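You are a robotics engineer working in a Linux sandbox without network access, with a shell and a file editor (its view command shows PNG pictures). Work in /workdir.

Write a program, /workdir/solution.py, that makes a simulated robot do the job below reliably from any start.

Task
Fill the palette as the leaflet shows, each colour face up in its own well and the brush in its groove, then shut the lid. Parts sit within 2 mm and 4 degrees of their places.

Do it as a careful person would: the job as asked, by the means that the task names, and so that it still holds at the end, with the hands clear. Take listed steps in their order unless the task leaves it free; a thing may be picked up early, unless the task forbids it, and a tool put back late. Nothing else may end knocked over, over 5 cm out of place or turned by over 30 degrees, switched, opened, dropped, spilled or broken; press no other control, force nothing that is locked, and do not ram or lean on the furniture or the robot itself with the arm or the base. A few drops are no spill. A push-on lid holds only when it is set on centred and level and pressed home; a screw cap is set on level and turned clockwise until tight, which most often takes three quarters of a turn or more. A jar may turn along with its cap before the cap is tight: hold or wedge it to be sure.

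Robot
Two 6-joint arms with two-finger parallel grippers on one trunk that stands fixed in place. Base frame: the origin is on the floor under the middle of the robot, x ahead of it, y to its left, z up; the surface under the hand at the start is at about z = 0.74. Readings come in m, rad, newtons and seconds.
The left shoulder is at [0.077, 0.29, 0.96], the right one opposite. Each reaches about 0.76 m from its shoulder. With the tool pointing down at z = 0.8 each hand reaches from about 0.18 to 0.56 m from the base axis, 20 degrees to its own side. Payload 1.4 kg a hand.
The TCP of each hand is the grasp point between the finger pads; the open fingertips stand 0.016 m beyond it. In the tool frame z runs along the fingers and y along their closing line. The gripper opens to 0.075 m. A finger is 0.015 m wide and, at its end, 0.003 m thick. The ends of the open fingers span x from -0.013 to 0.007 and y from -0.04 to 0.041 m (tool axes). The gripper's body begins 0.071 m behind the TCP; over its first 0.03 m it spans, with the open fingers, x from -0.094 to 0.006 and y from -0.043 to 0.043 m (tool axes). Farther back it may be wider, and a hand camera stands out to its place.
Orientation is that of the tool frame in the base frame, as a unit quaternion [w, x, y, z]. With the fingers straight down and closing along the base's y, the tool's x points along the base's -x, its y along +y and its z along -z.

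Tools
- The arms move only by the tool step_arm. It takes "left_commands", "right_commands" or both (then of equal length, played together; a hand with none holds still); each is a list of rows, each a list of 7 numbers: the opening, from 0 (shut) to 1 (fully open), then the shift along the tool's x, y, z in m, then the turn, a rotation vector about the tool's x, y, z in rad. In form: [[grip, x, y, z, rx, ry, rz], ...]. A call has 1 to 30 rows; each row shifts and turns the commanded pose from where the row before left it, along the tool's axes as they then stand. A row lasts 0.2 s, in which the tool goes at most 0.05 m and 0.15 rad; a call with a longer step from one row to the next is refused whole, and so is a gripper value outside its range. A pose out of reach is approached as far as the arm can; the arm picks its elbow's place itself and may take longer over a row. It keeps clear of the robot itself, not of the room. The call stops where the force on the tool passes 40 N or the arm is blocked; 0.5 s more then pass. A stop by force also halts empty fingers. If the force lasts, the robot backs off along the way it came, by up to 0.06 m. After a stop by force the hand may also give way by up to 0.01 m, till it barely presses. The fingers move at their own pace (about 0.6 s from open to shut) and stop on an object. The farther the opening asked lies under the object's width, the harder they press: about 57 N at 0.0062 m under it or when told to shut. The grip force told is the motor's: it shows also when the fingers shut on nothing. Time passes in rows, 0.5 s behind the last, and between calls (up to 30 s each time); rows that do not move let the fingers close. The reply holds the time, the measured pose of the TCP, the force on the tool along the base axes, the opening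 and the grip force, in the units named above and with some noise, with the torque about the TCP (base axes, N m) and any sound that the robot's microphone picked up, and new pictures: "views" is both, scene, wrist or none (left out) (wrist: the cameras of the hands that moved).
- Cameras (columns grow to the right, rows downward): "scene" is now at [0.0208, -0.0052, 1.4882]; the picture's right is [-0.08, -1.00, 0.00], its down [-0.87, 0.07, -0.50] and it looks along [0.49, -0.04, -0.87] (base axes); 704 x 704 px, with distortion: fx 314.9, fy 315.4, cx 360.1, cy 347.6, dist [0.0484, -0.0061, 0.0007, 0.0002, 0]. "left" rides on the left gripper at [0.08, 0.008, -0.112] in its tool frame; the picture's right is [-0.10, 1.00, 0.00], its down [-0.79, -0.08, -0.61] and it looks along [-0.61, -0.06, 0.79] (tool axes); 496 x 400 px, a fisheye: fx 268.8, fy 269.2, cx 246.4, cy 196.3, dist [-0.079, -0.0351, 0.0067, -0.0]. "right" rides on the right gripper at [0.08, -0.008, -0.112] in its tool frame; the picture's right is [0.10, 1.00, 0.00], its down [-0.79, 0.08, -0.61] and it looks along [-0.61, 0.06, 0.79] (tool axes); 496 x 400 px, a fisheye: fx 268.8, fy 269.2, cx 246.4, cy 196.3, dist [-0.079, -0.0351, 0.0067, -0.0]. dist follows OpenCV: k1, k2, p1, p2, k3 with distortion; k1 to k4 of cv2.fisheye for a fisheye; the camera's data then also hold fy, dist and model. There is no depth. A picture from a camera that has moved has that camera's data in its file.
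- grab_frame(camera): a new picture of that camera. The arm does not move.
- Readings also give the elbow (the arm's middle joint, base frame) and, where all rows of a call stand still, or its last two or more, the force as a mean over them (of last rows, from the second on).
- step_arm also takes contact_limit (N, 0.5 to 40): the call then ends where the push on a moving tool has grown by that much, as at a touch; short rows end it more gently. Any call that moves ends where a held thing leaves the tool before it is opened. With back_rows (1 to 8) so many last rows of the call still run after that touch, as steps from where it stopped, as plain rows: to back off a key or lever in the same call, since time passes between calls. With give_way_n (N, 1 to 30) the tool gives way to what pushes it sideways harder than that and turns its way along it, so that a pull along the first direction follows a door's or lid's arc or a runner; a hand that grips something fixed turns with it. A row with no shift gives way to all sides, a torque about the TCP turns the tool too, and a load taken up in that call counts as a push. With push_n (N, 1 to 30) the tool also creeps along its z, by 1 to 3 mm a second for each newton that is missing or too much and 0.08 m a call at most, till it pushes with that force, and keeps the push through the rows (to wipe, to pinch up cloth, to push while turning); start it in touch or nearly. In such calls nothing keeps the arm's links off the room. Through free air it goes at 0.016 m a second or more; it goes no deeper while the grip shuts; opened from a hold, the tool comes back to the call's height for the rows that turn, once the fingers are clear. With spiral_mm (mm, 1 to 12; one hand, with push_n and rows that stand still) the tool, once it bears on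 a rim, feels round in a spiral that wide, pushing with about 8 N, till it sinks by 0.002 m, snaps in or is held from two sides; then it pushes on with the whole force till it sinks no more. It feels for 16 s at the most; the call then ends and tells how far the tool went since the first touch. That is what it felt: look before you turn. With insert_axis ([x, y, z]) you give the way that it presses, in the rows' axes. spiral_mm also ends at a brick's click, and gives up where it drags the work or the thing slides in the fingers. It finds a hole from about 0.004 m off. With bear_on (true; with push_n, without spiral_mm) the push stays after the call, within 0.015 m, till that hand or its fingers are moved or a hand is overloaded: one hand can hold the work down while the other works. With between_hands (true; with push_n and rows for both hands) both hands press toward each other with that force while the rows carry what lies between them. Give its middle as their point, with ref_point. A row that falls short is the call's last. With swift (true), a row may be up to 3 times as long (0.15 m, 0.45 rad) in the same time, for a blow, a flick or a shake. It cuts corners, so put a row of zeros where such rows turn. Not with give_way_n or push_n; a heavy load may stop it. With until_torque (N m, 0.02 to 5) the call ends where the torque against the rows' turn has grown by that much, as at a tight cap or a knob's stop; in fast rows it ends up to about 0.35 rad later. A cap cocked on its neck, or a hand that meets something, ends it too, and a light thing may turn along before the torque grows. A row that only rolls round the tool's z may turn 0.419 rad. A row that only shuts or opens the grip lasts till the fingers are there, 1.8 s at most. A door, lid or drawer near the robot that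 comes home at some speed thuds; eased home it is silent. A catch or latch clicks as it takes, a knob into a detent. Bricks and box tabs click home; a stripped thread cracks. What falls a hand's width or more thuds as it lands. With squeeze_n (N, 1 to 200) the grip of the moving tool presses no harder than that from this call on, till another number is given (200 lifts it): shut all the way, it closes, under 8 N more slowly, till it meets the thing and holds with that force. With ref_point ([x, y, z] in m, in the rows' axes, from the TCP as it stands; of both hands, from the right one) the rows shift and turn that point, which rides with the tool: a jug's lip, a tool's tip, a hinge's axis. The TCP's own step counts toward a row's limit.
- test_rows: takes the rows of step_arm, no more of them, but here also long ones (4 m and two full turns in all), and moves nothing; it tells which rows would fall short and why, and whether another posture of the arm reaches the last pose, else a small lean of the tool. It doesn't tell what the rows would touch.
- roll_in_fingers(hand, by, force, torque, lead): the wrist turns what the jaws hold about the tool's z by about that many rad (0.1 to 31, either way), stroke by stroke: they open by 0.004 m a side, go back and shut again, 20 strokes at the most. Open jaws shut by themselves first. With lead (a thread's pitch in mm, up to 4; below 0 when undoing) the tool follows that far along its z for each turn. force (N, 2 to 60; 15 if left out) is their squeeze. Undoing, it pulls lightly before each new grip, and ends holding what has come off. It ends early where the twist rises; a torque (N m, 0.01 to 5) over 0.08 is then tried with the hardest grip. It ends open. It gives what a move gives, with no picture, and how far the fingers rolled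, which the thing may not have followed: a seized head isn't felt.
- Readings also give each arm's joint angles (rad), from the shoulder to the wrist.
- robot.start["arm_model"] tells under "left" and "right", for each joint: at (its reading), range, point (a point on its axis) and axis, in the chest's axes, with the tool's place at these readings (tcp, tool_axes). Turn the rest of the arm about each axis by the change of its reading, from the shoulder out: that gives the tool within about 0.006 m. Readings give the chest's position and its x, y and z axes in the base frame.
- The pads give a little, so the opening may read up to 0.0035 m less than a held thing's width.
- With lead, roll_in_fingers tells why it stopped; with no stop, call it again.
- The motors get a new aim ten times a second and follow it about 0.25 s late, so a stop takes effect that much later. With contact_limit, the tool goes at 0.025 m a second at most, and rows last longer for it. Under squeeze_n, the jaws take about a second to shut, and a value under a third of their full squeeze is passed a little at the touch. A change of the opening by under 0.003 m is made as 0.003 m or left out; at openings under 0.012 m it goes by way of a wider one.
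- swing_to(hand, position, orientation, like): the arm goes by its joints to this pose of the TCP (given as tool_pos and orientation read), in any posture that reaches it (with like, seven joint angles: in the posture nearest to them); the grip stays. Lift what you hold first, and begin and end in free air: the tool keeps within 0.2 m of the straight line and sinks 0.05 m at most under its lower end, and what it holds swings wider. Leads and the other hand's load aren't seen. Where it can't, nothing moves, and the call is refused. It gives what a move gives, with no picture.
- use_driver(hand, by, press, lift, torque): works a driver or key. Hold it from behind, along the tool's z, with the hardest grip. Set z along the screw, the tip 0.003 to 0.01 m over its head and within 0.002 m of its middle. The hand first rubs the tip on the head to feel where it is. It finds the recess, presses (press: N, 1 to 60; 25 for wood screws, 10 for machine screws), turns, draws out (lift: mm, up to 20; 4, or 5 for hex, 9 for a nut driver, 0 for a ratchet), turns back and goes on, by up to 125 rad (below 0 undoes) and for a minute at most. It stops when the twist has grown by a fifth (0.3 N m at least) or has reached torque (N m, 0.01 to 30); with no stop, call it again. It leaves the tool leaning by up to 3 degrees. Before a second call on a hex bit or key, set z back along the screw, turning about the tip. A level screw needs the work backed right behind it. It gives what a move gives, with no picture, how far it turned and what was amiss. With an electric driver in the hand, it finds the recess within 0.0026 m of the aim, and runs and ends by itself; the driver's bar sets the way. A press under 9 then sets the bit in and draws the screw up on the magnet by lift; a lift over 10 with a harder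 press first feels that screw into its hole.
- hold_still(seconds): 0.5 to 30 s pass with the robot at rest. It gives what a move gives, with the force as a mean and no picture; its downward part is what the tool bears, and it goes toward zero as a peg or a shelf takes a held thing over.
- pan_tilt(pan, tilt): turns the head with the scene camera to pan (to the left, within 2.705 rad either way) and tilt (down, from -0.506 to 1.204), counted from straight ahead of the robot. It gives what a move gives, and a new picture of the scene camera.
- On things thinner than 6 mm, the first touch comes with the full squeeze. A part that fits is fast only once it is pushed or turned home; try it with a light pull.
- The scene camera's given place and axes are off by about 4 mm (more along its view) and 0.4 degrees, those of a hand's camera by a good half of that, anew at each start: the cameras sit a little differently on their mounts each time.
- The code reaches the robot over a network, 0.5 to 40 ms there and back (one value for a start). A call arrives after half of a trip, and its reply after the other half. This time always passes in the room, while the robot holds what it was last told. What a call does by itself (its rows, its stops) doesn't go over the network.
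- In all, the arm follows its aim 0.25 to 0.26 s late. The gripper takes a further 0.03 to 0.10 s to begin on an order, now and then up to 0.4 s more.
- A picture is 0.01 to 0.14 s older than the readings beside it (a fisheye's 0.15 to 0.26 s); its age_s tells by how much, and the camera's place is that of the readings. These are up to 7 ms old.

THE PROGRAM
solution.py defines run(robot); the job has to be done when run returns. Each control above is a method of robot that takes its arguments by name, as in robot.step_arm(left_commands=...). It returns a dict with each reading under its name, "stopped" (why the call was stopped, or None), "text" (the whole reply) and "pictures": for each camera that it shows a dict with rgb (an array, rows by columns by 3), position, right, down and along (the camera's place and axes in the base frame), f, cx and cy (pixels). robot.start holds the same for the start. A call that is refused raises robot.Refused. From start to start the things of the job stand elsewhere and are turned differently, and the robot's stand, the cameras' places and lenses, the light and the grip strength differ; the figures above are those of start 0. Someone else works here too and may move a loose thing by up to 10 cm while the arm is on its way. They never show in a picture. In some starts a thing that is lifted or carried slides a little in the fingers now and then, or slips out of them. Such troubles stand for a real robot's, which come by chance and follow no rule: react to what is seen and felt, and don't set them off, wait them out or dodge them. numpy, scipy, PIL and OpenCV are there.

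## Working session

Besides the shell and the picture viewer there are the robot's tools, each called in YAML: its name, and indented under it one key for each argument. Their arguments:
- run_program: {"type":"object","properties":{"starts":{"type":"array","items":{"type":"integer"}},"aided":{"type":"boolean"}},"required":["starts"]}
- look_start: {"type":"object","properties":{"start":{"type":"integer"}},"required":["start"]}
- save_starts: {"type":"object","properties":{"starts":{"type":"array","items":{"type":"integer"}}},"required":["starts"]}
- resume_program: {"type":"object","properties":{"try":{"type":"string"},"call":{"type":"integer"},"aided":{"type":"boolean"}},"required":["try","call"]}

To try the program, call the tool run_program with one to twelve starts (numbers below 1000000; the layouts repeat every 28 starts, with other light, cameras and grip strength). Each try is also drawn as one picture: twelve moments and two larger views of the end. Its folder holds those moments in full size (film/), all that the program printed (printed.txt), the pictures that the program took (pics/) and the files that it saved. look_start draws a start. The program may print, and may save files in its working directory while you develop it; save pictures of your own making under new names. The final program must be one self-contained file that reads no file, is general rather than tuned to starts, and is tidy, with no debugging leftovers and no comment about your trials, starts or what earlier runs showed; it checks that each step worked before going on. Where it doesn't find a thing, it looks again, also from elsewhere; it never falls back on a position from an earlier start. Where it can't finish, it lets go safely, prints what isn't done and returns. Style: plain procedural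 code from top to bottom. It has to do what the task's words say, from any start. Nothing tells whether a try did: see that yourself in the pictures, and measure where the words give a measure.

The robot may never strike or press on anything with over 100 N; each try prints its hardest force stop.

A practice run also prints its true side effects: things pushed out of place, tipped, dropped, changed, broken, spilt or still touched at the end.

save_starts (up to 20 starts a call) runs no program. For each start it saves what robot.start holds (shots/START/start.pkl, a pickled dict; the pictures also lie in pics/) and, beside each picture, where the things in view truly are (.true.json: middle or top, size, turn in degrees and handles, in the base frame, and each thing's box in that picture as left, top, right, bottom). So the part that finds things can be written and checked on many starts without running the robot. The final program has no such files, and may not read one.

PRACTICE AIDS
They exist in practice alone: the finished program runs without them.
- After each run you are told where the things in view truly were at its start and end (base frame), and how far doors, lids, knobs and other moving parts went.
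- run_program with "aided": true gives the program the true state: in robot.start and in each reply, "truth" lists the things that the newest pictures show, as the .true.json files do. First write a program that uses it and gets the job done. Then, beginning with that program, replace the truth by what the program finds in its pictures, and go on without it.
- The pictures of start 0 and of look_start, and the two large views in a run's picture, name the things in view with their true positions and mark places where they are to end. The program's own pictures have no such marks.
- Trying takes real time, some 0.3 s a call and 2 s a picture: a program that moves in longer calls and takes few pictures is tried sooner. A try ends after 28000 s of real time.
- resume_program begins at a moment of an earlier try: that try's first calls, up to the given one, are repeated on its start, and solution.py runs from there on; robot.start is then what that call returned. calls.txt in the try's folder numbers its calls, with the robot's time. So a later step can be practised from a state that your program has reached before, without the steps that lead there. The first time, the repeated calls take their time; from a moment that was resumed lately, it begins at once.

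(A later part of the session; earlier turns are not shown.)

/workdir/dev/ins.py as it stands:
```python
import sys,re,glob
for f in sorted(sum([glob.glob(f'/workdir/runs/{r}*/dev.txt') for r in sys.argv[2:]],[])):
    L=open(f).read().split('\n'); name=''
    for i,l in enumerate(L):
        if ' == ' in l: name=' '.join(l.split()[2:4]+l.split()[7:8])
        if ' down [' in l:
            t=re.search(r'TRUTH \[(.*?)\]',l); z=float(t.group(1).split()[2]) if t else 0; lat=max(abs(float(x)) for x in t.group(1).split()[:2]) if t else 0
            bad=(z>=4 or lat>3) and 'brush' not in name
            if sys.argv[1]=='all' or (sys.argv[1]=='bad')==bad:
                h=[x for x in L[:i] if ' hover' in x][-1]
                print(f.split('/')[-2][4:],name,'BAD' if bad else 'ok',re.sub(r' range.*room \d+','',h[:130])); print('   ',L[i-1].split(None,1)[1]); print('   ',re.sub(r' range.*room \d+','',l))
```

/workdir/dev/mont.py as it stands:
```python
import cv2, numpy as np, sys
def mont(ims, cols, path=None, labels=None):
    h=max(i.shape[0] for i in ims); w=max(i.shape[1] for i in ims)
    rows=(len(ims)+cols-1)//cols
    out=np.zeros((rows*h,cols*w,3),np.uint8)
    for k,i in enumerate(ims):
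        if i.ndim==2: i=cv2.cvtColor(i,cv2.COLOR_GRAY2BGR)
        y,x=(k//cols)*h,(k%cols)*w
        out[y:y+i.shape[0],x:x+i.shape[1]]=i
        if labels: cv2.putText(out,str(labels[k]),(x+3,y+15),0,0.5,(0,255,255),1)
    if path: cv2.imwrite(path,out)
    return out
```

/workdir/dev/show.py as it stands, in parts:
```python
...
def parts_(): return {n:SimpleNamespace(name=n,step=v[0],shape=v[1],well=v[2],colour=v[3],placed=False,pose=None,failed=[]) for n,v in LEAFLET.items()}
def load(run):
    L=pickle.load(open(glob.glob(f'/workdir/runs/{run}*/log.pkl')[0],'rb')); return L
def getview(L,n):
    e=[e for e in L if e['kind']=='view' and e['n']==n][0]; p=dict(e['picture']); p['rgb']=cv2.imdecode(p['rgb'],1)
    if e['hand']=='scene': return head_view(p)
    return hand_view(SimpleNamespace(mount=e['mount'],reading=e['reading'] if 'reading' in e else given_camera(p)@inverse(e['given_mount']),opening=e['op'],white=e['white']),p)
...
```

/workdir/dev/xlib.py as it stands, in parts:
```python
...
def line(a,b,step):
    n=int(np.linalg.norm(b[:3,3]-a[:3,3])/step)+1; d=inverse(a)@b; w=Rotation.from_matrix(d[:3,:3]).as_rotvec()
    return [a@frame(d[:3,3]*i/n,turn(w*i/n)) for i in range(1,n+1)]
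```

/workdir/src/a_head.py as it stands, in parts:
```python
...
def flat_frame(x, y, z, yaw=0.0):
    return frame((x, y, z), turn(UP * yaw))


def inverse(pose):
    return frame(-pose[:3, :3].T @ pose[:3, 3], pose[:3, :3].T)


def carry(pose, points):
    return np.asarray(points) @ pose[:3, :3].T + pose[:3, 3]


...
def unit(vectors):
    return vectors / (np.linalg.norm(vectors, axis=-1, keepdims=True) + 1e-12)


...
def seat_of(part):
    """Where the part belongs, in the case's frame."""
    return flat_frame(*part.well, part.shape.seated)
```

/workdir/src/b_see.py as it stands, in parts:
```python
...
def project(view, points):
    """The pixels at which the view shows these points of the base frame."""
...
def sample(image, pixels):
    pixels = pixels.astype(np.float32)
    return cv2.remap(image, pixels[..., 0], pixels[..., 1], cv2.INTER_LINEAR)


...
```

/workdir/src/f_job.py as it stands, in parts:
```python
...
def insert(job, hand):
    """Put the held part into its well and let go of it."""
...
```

```bash
cd /workdir && python dev/ins.py all 019 | grep -A2 brush; sed -n '/== brush/,$p' runs/019_start44/dev.txt | grep -E "skew|round|shut|spot"; python dev/show.py 019_start44 "[186,187,194,195,196]" 3 "(110,165)"
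```

```text
start29 brush right 0 ok #223 hover (0.04, 0) [3.41 0.74 3.84 | 0.3 -3.3 -0.1] tip 8.2 F 0.3 [4, 1, 3]
    (3.2 0.0 0.5|-1 2 -3) (0.6 1.3 -2.0|-1 1 -0) (-0.5 1.4 -2.0|-3 1 1) (-1.5 1.5 -1.4|-5 1 2) (-1.3 1.2 -0.8|-8 1 2) P(-1.1 1.1 -1.2|-9 2 -7) L(-1.7 1.9 -4.5|-8 1 -7) (-1.7 1.9 -4.5|-8 1 -7)
    #224 down [0.55 1.12 -3.94 | -0.3 0.0 0.2] tip -0.1 F 2.3 TRUTH [ 1. -2.  4.] tilt 17
--
start44 brush right 5 ok #189 hover (0.04, 0) [4.10 -0.50 6.55 | 0.0 -2.3 0.6] tip 11.3 F -0.1 [1, 3, 6]
    (3.5 0.6 1.9|-3 -2 -7) (4.0 0.7 1.1|-6 -2 -6) (3.2 1.0 0.1|-8 -2 -6) (-0.4 0.5 -1.0|-8 -2 -5) (-1.0 0.9 -0.5|-10 -2 -5) P(-0.9 0.7 -1.7|-10 -2 -10) L(-2.0 1.2 -2.3|-9 -3 -12) (-2.0 1.2 -2.3|-9 -3 -12)
    #190 down [-0.26 -1.10 2.51 | -0.6 0.7 0.4] tip 2.7 F 2.5 TRUTH [-2. -1.  2.] tilt 14
start44 brush right 5 ok #194 hover (0.04, 0) [2.23 0.90 5.26 | -0.1 -2.0 0.3] tip 6.3 F -0.7 [4, 4, 1]
    (3.4 -0.2 2.5|-1 -2 -8) (3.2 0.6 1.4|-3 -3 -8) (2.7 1.3 1.3|-6 -4 -8) (2.2 2.0 1.9|-8 -4 -9) (1.3 2.1 1.4|-10 -4 -9) P(1.1 2.1 0.9|-10 -4 -11) L(2.0 1.1 0.7|-11 -4 -14) (2.0 1.1 0.7|-11 -4 -14)
    #195 down [2.54 -0.14 -1.39 | -0.5 1.1 0.2] tip 2.5 F 2.8 TRUTH [ 1. -1.  2.] tilt 14
--
start51 brush right 0 ok #246 hover (0.04, 0) [2.92 0.02 4.17 | 0.5 -2.5 0.3] tip 8.6 F -0.2 [8, 3, 4]
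    (2.8 0.6 0.7|1 -1 -5) (1.5 -0.8 0.5|-1 0 -5) (-0.5 0.0 -1.1|-2 -0 -3) (-2.1 1.0 -2.3|-3 -1 -1) (-2.6 -0.1 -1.5|-6 -0 -1) P(-2.1 -0.7 -3.2|-6 0 -8) L(-1.9 -0.9 -4.8|-6 0 -10) (-1.9 -0.9 -4.8|-6 0 -10)
    #247 down [0.65 -0.51 -3.68 | -0.1 -0.5 -0.2] tip 0.5 F 1.7 TRUTH [1. 0. 3.] tilt 16
start51 brush right 0 ok #263 hover (0.04, 0) [2.97 0.28 4.06 | 0.3 -3.1 -0.1] tip 13.0 F -1.3 [5, 3, 6]
    (3.0 -1.0 1.6|0 1 -6) (1.4 1.3 -0.7|-1 -1 -4) (-0.0 0.9 -0.5|-3 -1 -3) (-2.0 1.7 -1.4|-4 -1 -2) (-2.0 1.0 -1.6|-7 -1 -1) P(-1.9 -0.8 -4.7|-6 1 -7) L(-1.6 -0.9 -6.8|-7 1 -8) (-1.5 -0.7 -7.3|-7 1 -9)
    #264 down [0.63 -0.19 -6.56 | -0.0 1.6 0.2] tip 2.5 F 2.1 TRUTH [1. 0. 0.] tilt 37
start51 brush right 5 ok #273 hover (0.04, 0) [2.09 0.87 3.61 | 1.5 -2.9 -0.9] tip 14.6 F -0.4 [4, 4, 2]
    (3.1 1.1 1.4|1 -1 -4) (0.8 1.5 1.1|0 -1 -4) (-0.6 -0.1 0.2|-1 -0 -4) (-2.6 0.6 0.5|-2 -1 -4) (-3.0 0.2 -0.5|-5 -0 -4) P(-2.9 0.9 -3.5|-5 -1 -8) L(-2.7 0.6 -7.7|-5 -0 -7) (-2.9 0.3 -8.2|-5 -0 -8)
    #274 down [-0.62 0.28 -5.47 | -0.7 2.9 -0.6] tip 3.2 F 1.2 TRUTH [-2. -1.  2.] tilt 54
start51 brush right 15 ok #284 hover (0.04, 0) [3.18 -0.29 4.01 | -0.2 -2.6 -0.1] tip 10.3 F 1.5 [4, 2, 2]
    (2.3 -0.5 1.0|-0 -1 1) (0.9 -1.2 0.3|-2 -1 1) (-1.2 -2.9 1.0|-3 1 1) (-1.4 -1.3 0.2|-5 -1 1) (-1.6 -1.6 0.6|-8 -0 0) P(-1.7 -1.5 -0.0|-8 -0 -5) L(-0.3 -0.9 -5.4|-9 -1 -3) (-1.6 -1.1 -6.1|-8 -1 -5)
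    #285 down [1.65 -0.99 -6.84 | 0.1 -0.9 0.0] tip 0.5 F 1.6 TRUTH [1. 0. 2.] tilt 72
#182 spot brush 0.94
#182 skew [-1.04 -4.97 3.63 | 0.0 5.7 1.7] aim [ 0.41 -0.16  0.8   1.7   0.09  0.  ]
#184 round [ 1.  -2.1  1.6] [6, 10]
#185 round [-0.5 -0.7  0.4] [10, 1]
#186 shut 0.0085 [0.37 -0.11 0.02 | -0.2 -0.6 0.2] range -0.4
#187 case skew [-8.15 2.00 2.69 | 4.4 -1.1 1.5] 0.75 aim [0.43 0.03 0.79 0.17 0.13 0.06] cost 0.3
#191 case skew [-8.60 2.28 3.69 | 3.9 -1.2 1.4] 0.75 aim [0.43 0.03 0.78 0.18 0.11 0.07] cost 0.3
```

View /workdir/view/a.png

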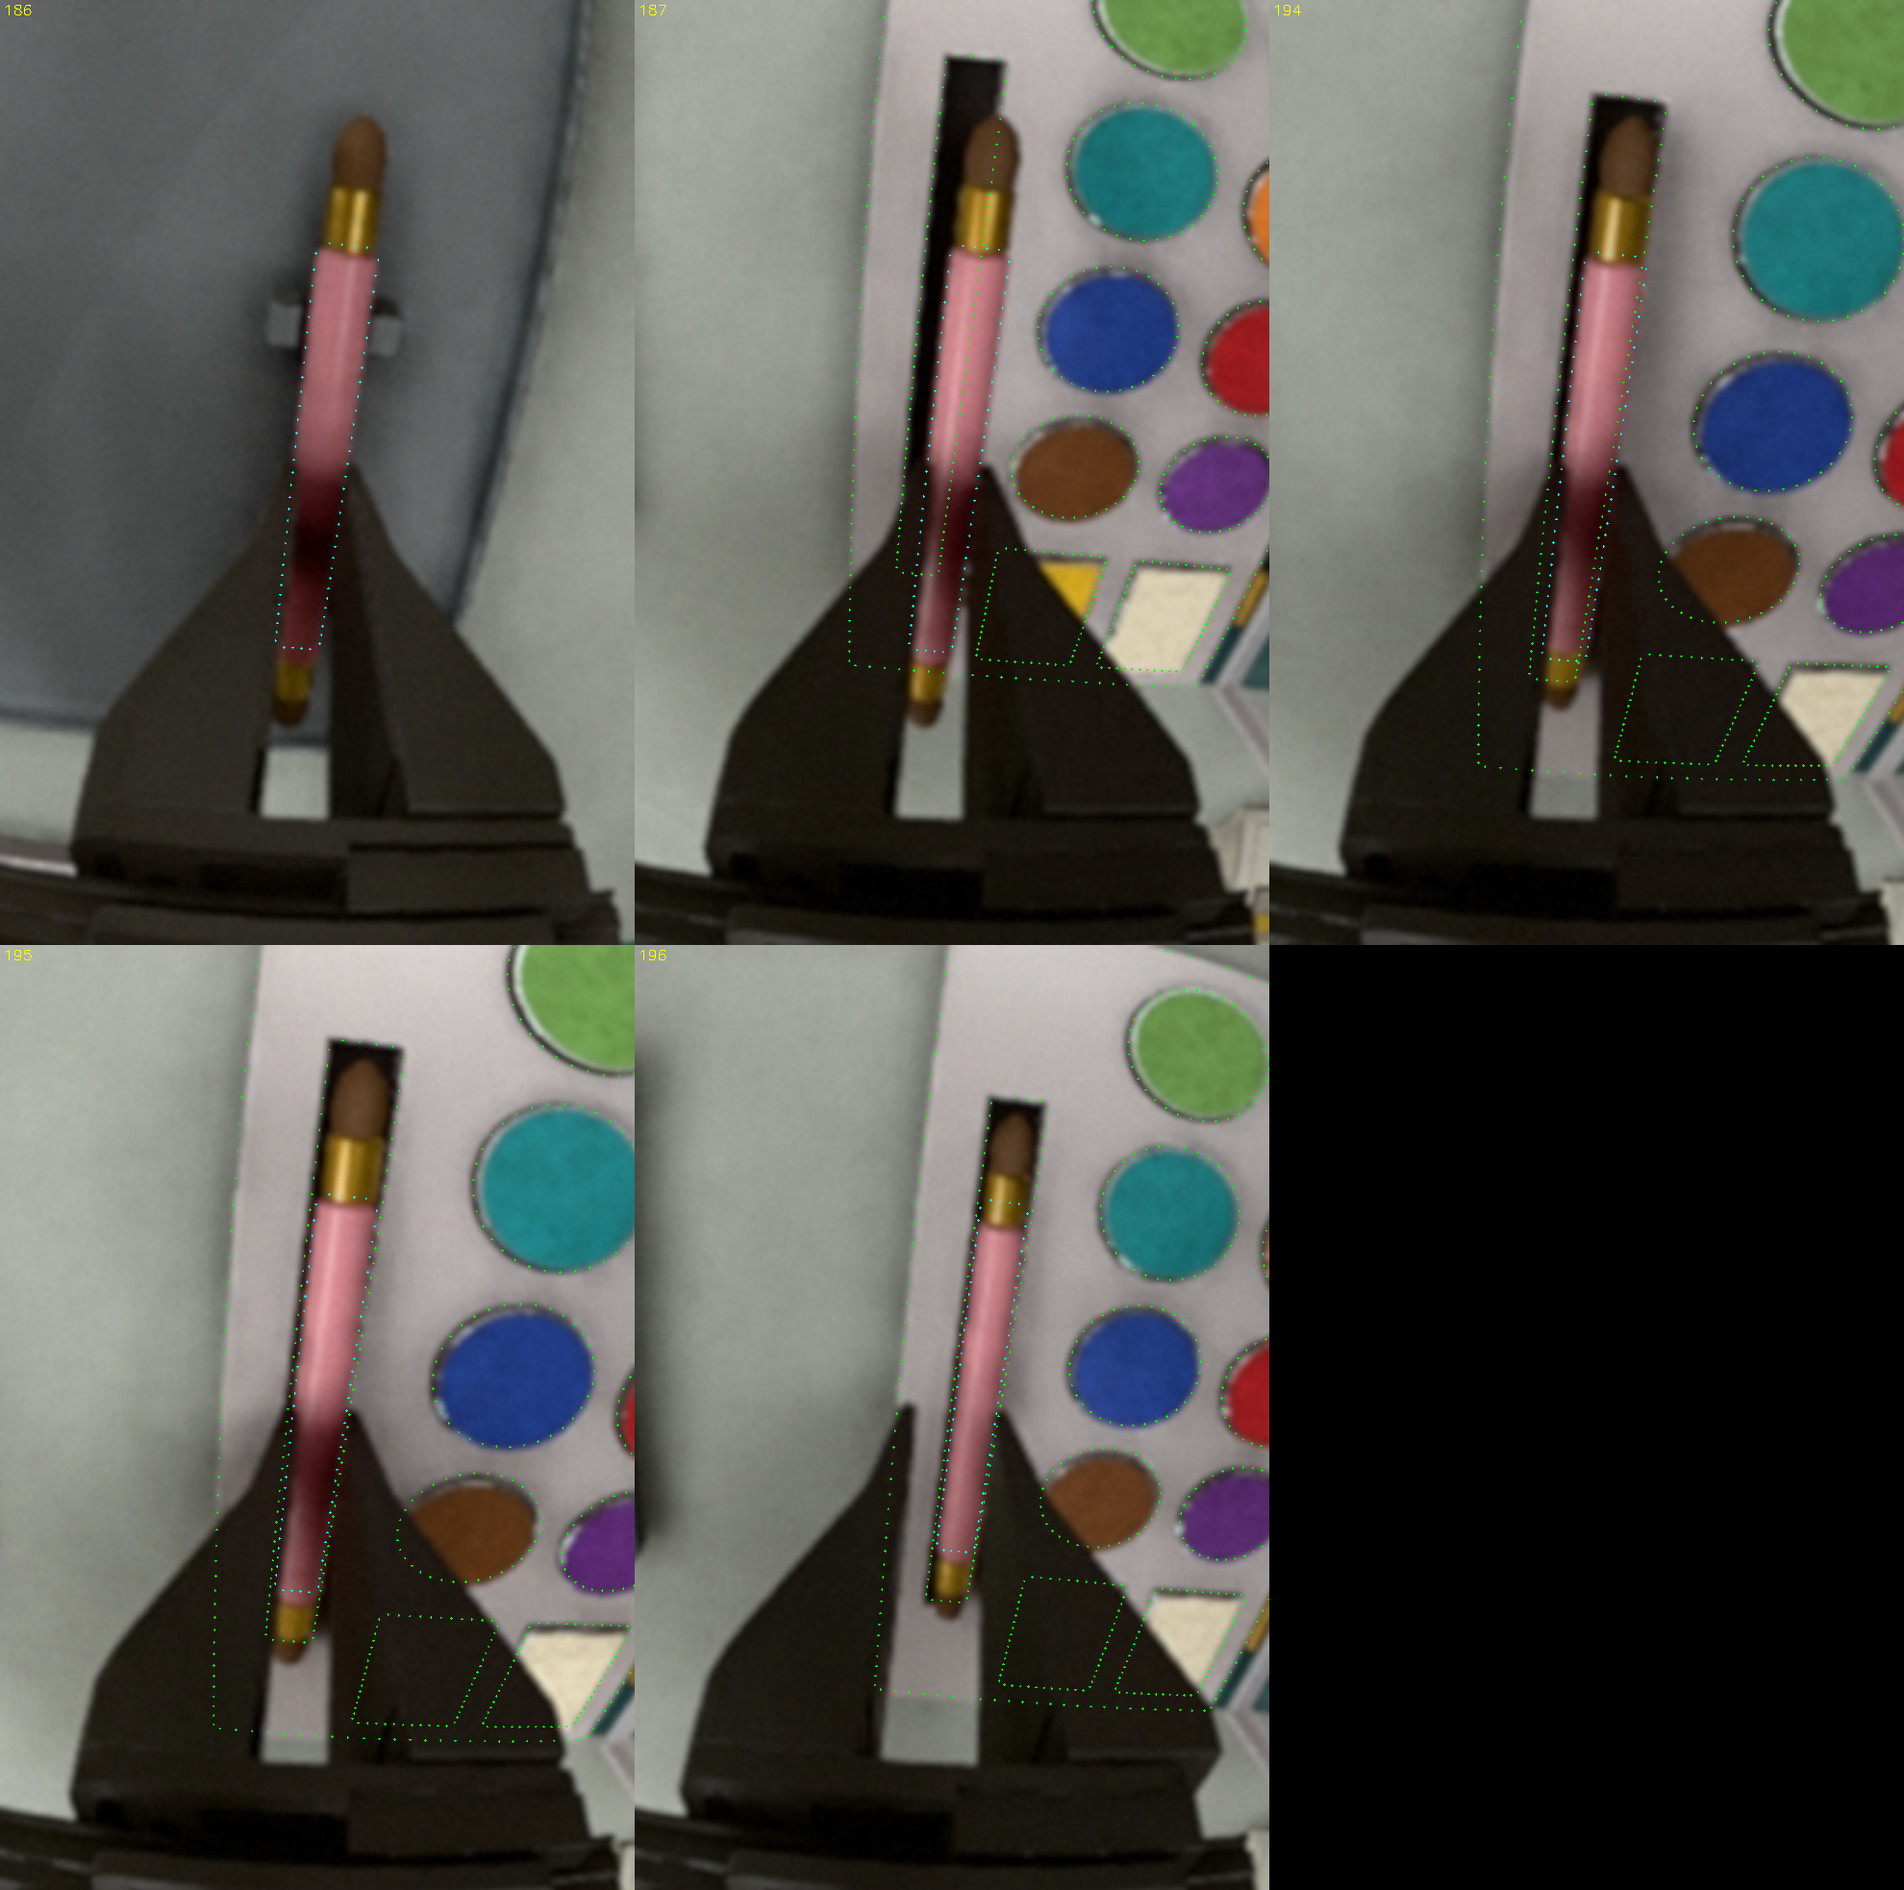

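```bash
cd /workdir && cat > dev/t12.py <<'EOF'
import sys; sys.path.insert(0,'dev')
from show import *
ims=[];lab=[]
for run,ns in (('019_start29',[225,227,233]),('019_start51',[248,250,255,267,277,286]),('019_start44',[196])):
    L=load(run)
    for n in ns:
        v=getview(L,n); P=parts_()
        for p in P.values(): p.placed=True
        c=[e for e in L if e.get('n')==n and e['kind']=='case'][-1]['pose']
        seat=c@seat_of(P['brush']); eye=carry(inverse(seat),v.camera[:3,3])
        if eye[0]>0: seat=seat@flat_frame(0,0,0,np.pi); eye=carry(inverse(seat),v.camera[:3,3])
        tow=unit(eye*[0,1,1]); bes=np.cross([1,0,0],tow)
        xs=np.arange(-.08,.08,.0001); ys=np.arange(-.008,.008,.0001)
        X,Y=np.meshgrid(xs,ys); H=np.sqrt(np.maximum(.0048**2-Y**2,0))
        pts=X[...,None]*[1,0,0]+Y[...,None]*bes+H[...,None]*tow
        im=sample(v.rgb,project(v,carry(seat,pts.reshape(-1,3))).reshape(*X.shape,2))
        im=np.clip(im[...,::-1]**.7*220,0,255).astype(np.uint8).copy()
        for x in (-70,-58,-47,47,58,70): cv2.line(im,(800+x*10,0),(800+x*10,25),(0,255,0),1)
        ims.append(im); lab.append('%d %s'%(n,(eye*1000).round()))
mont(ims,1,'view/a.png',lab)
EOF
python dev/t12.py
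```

```text
(no output)
```

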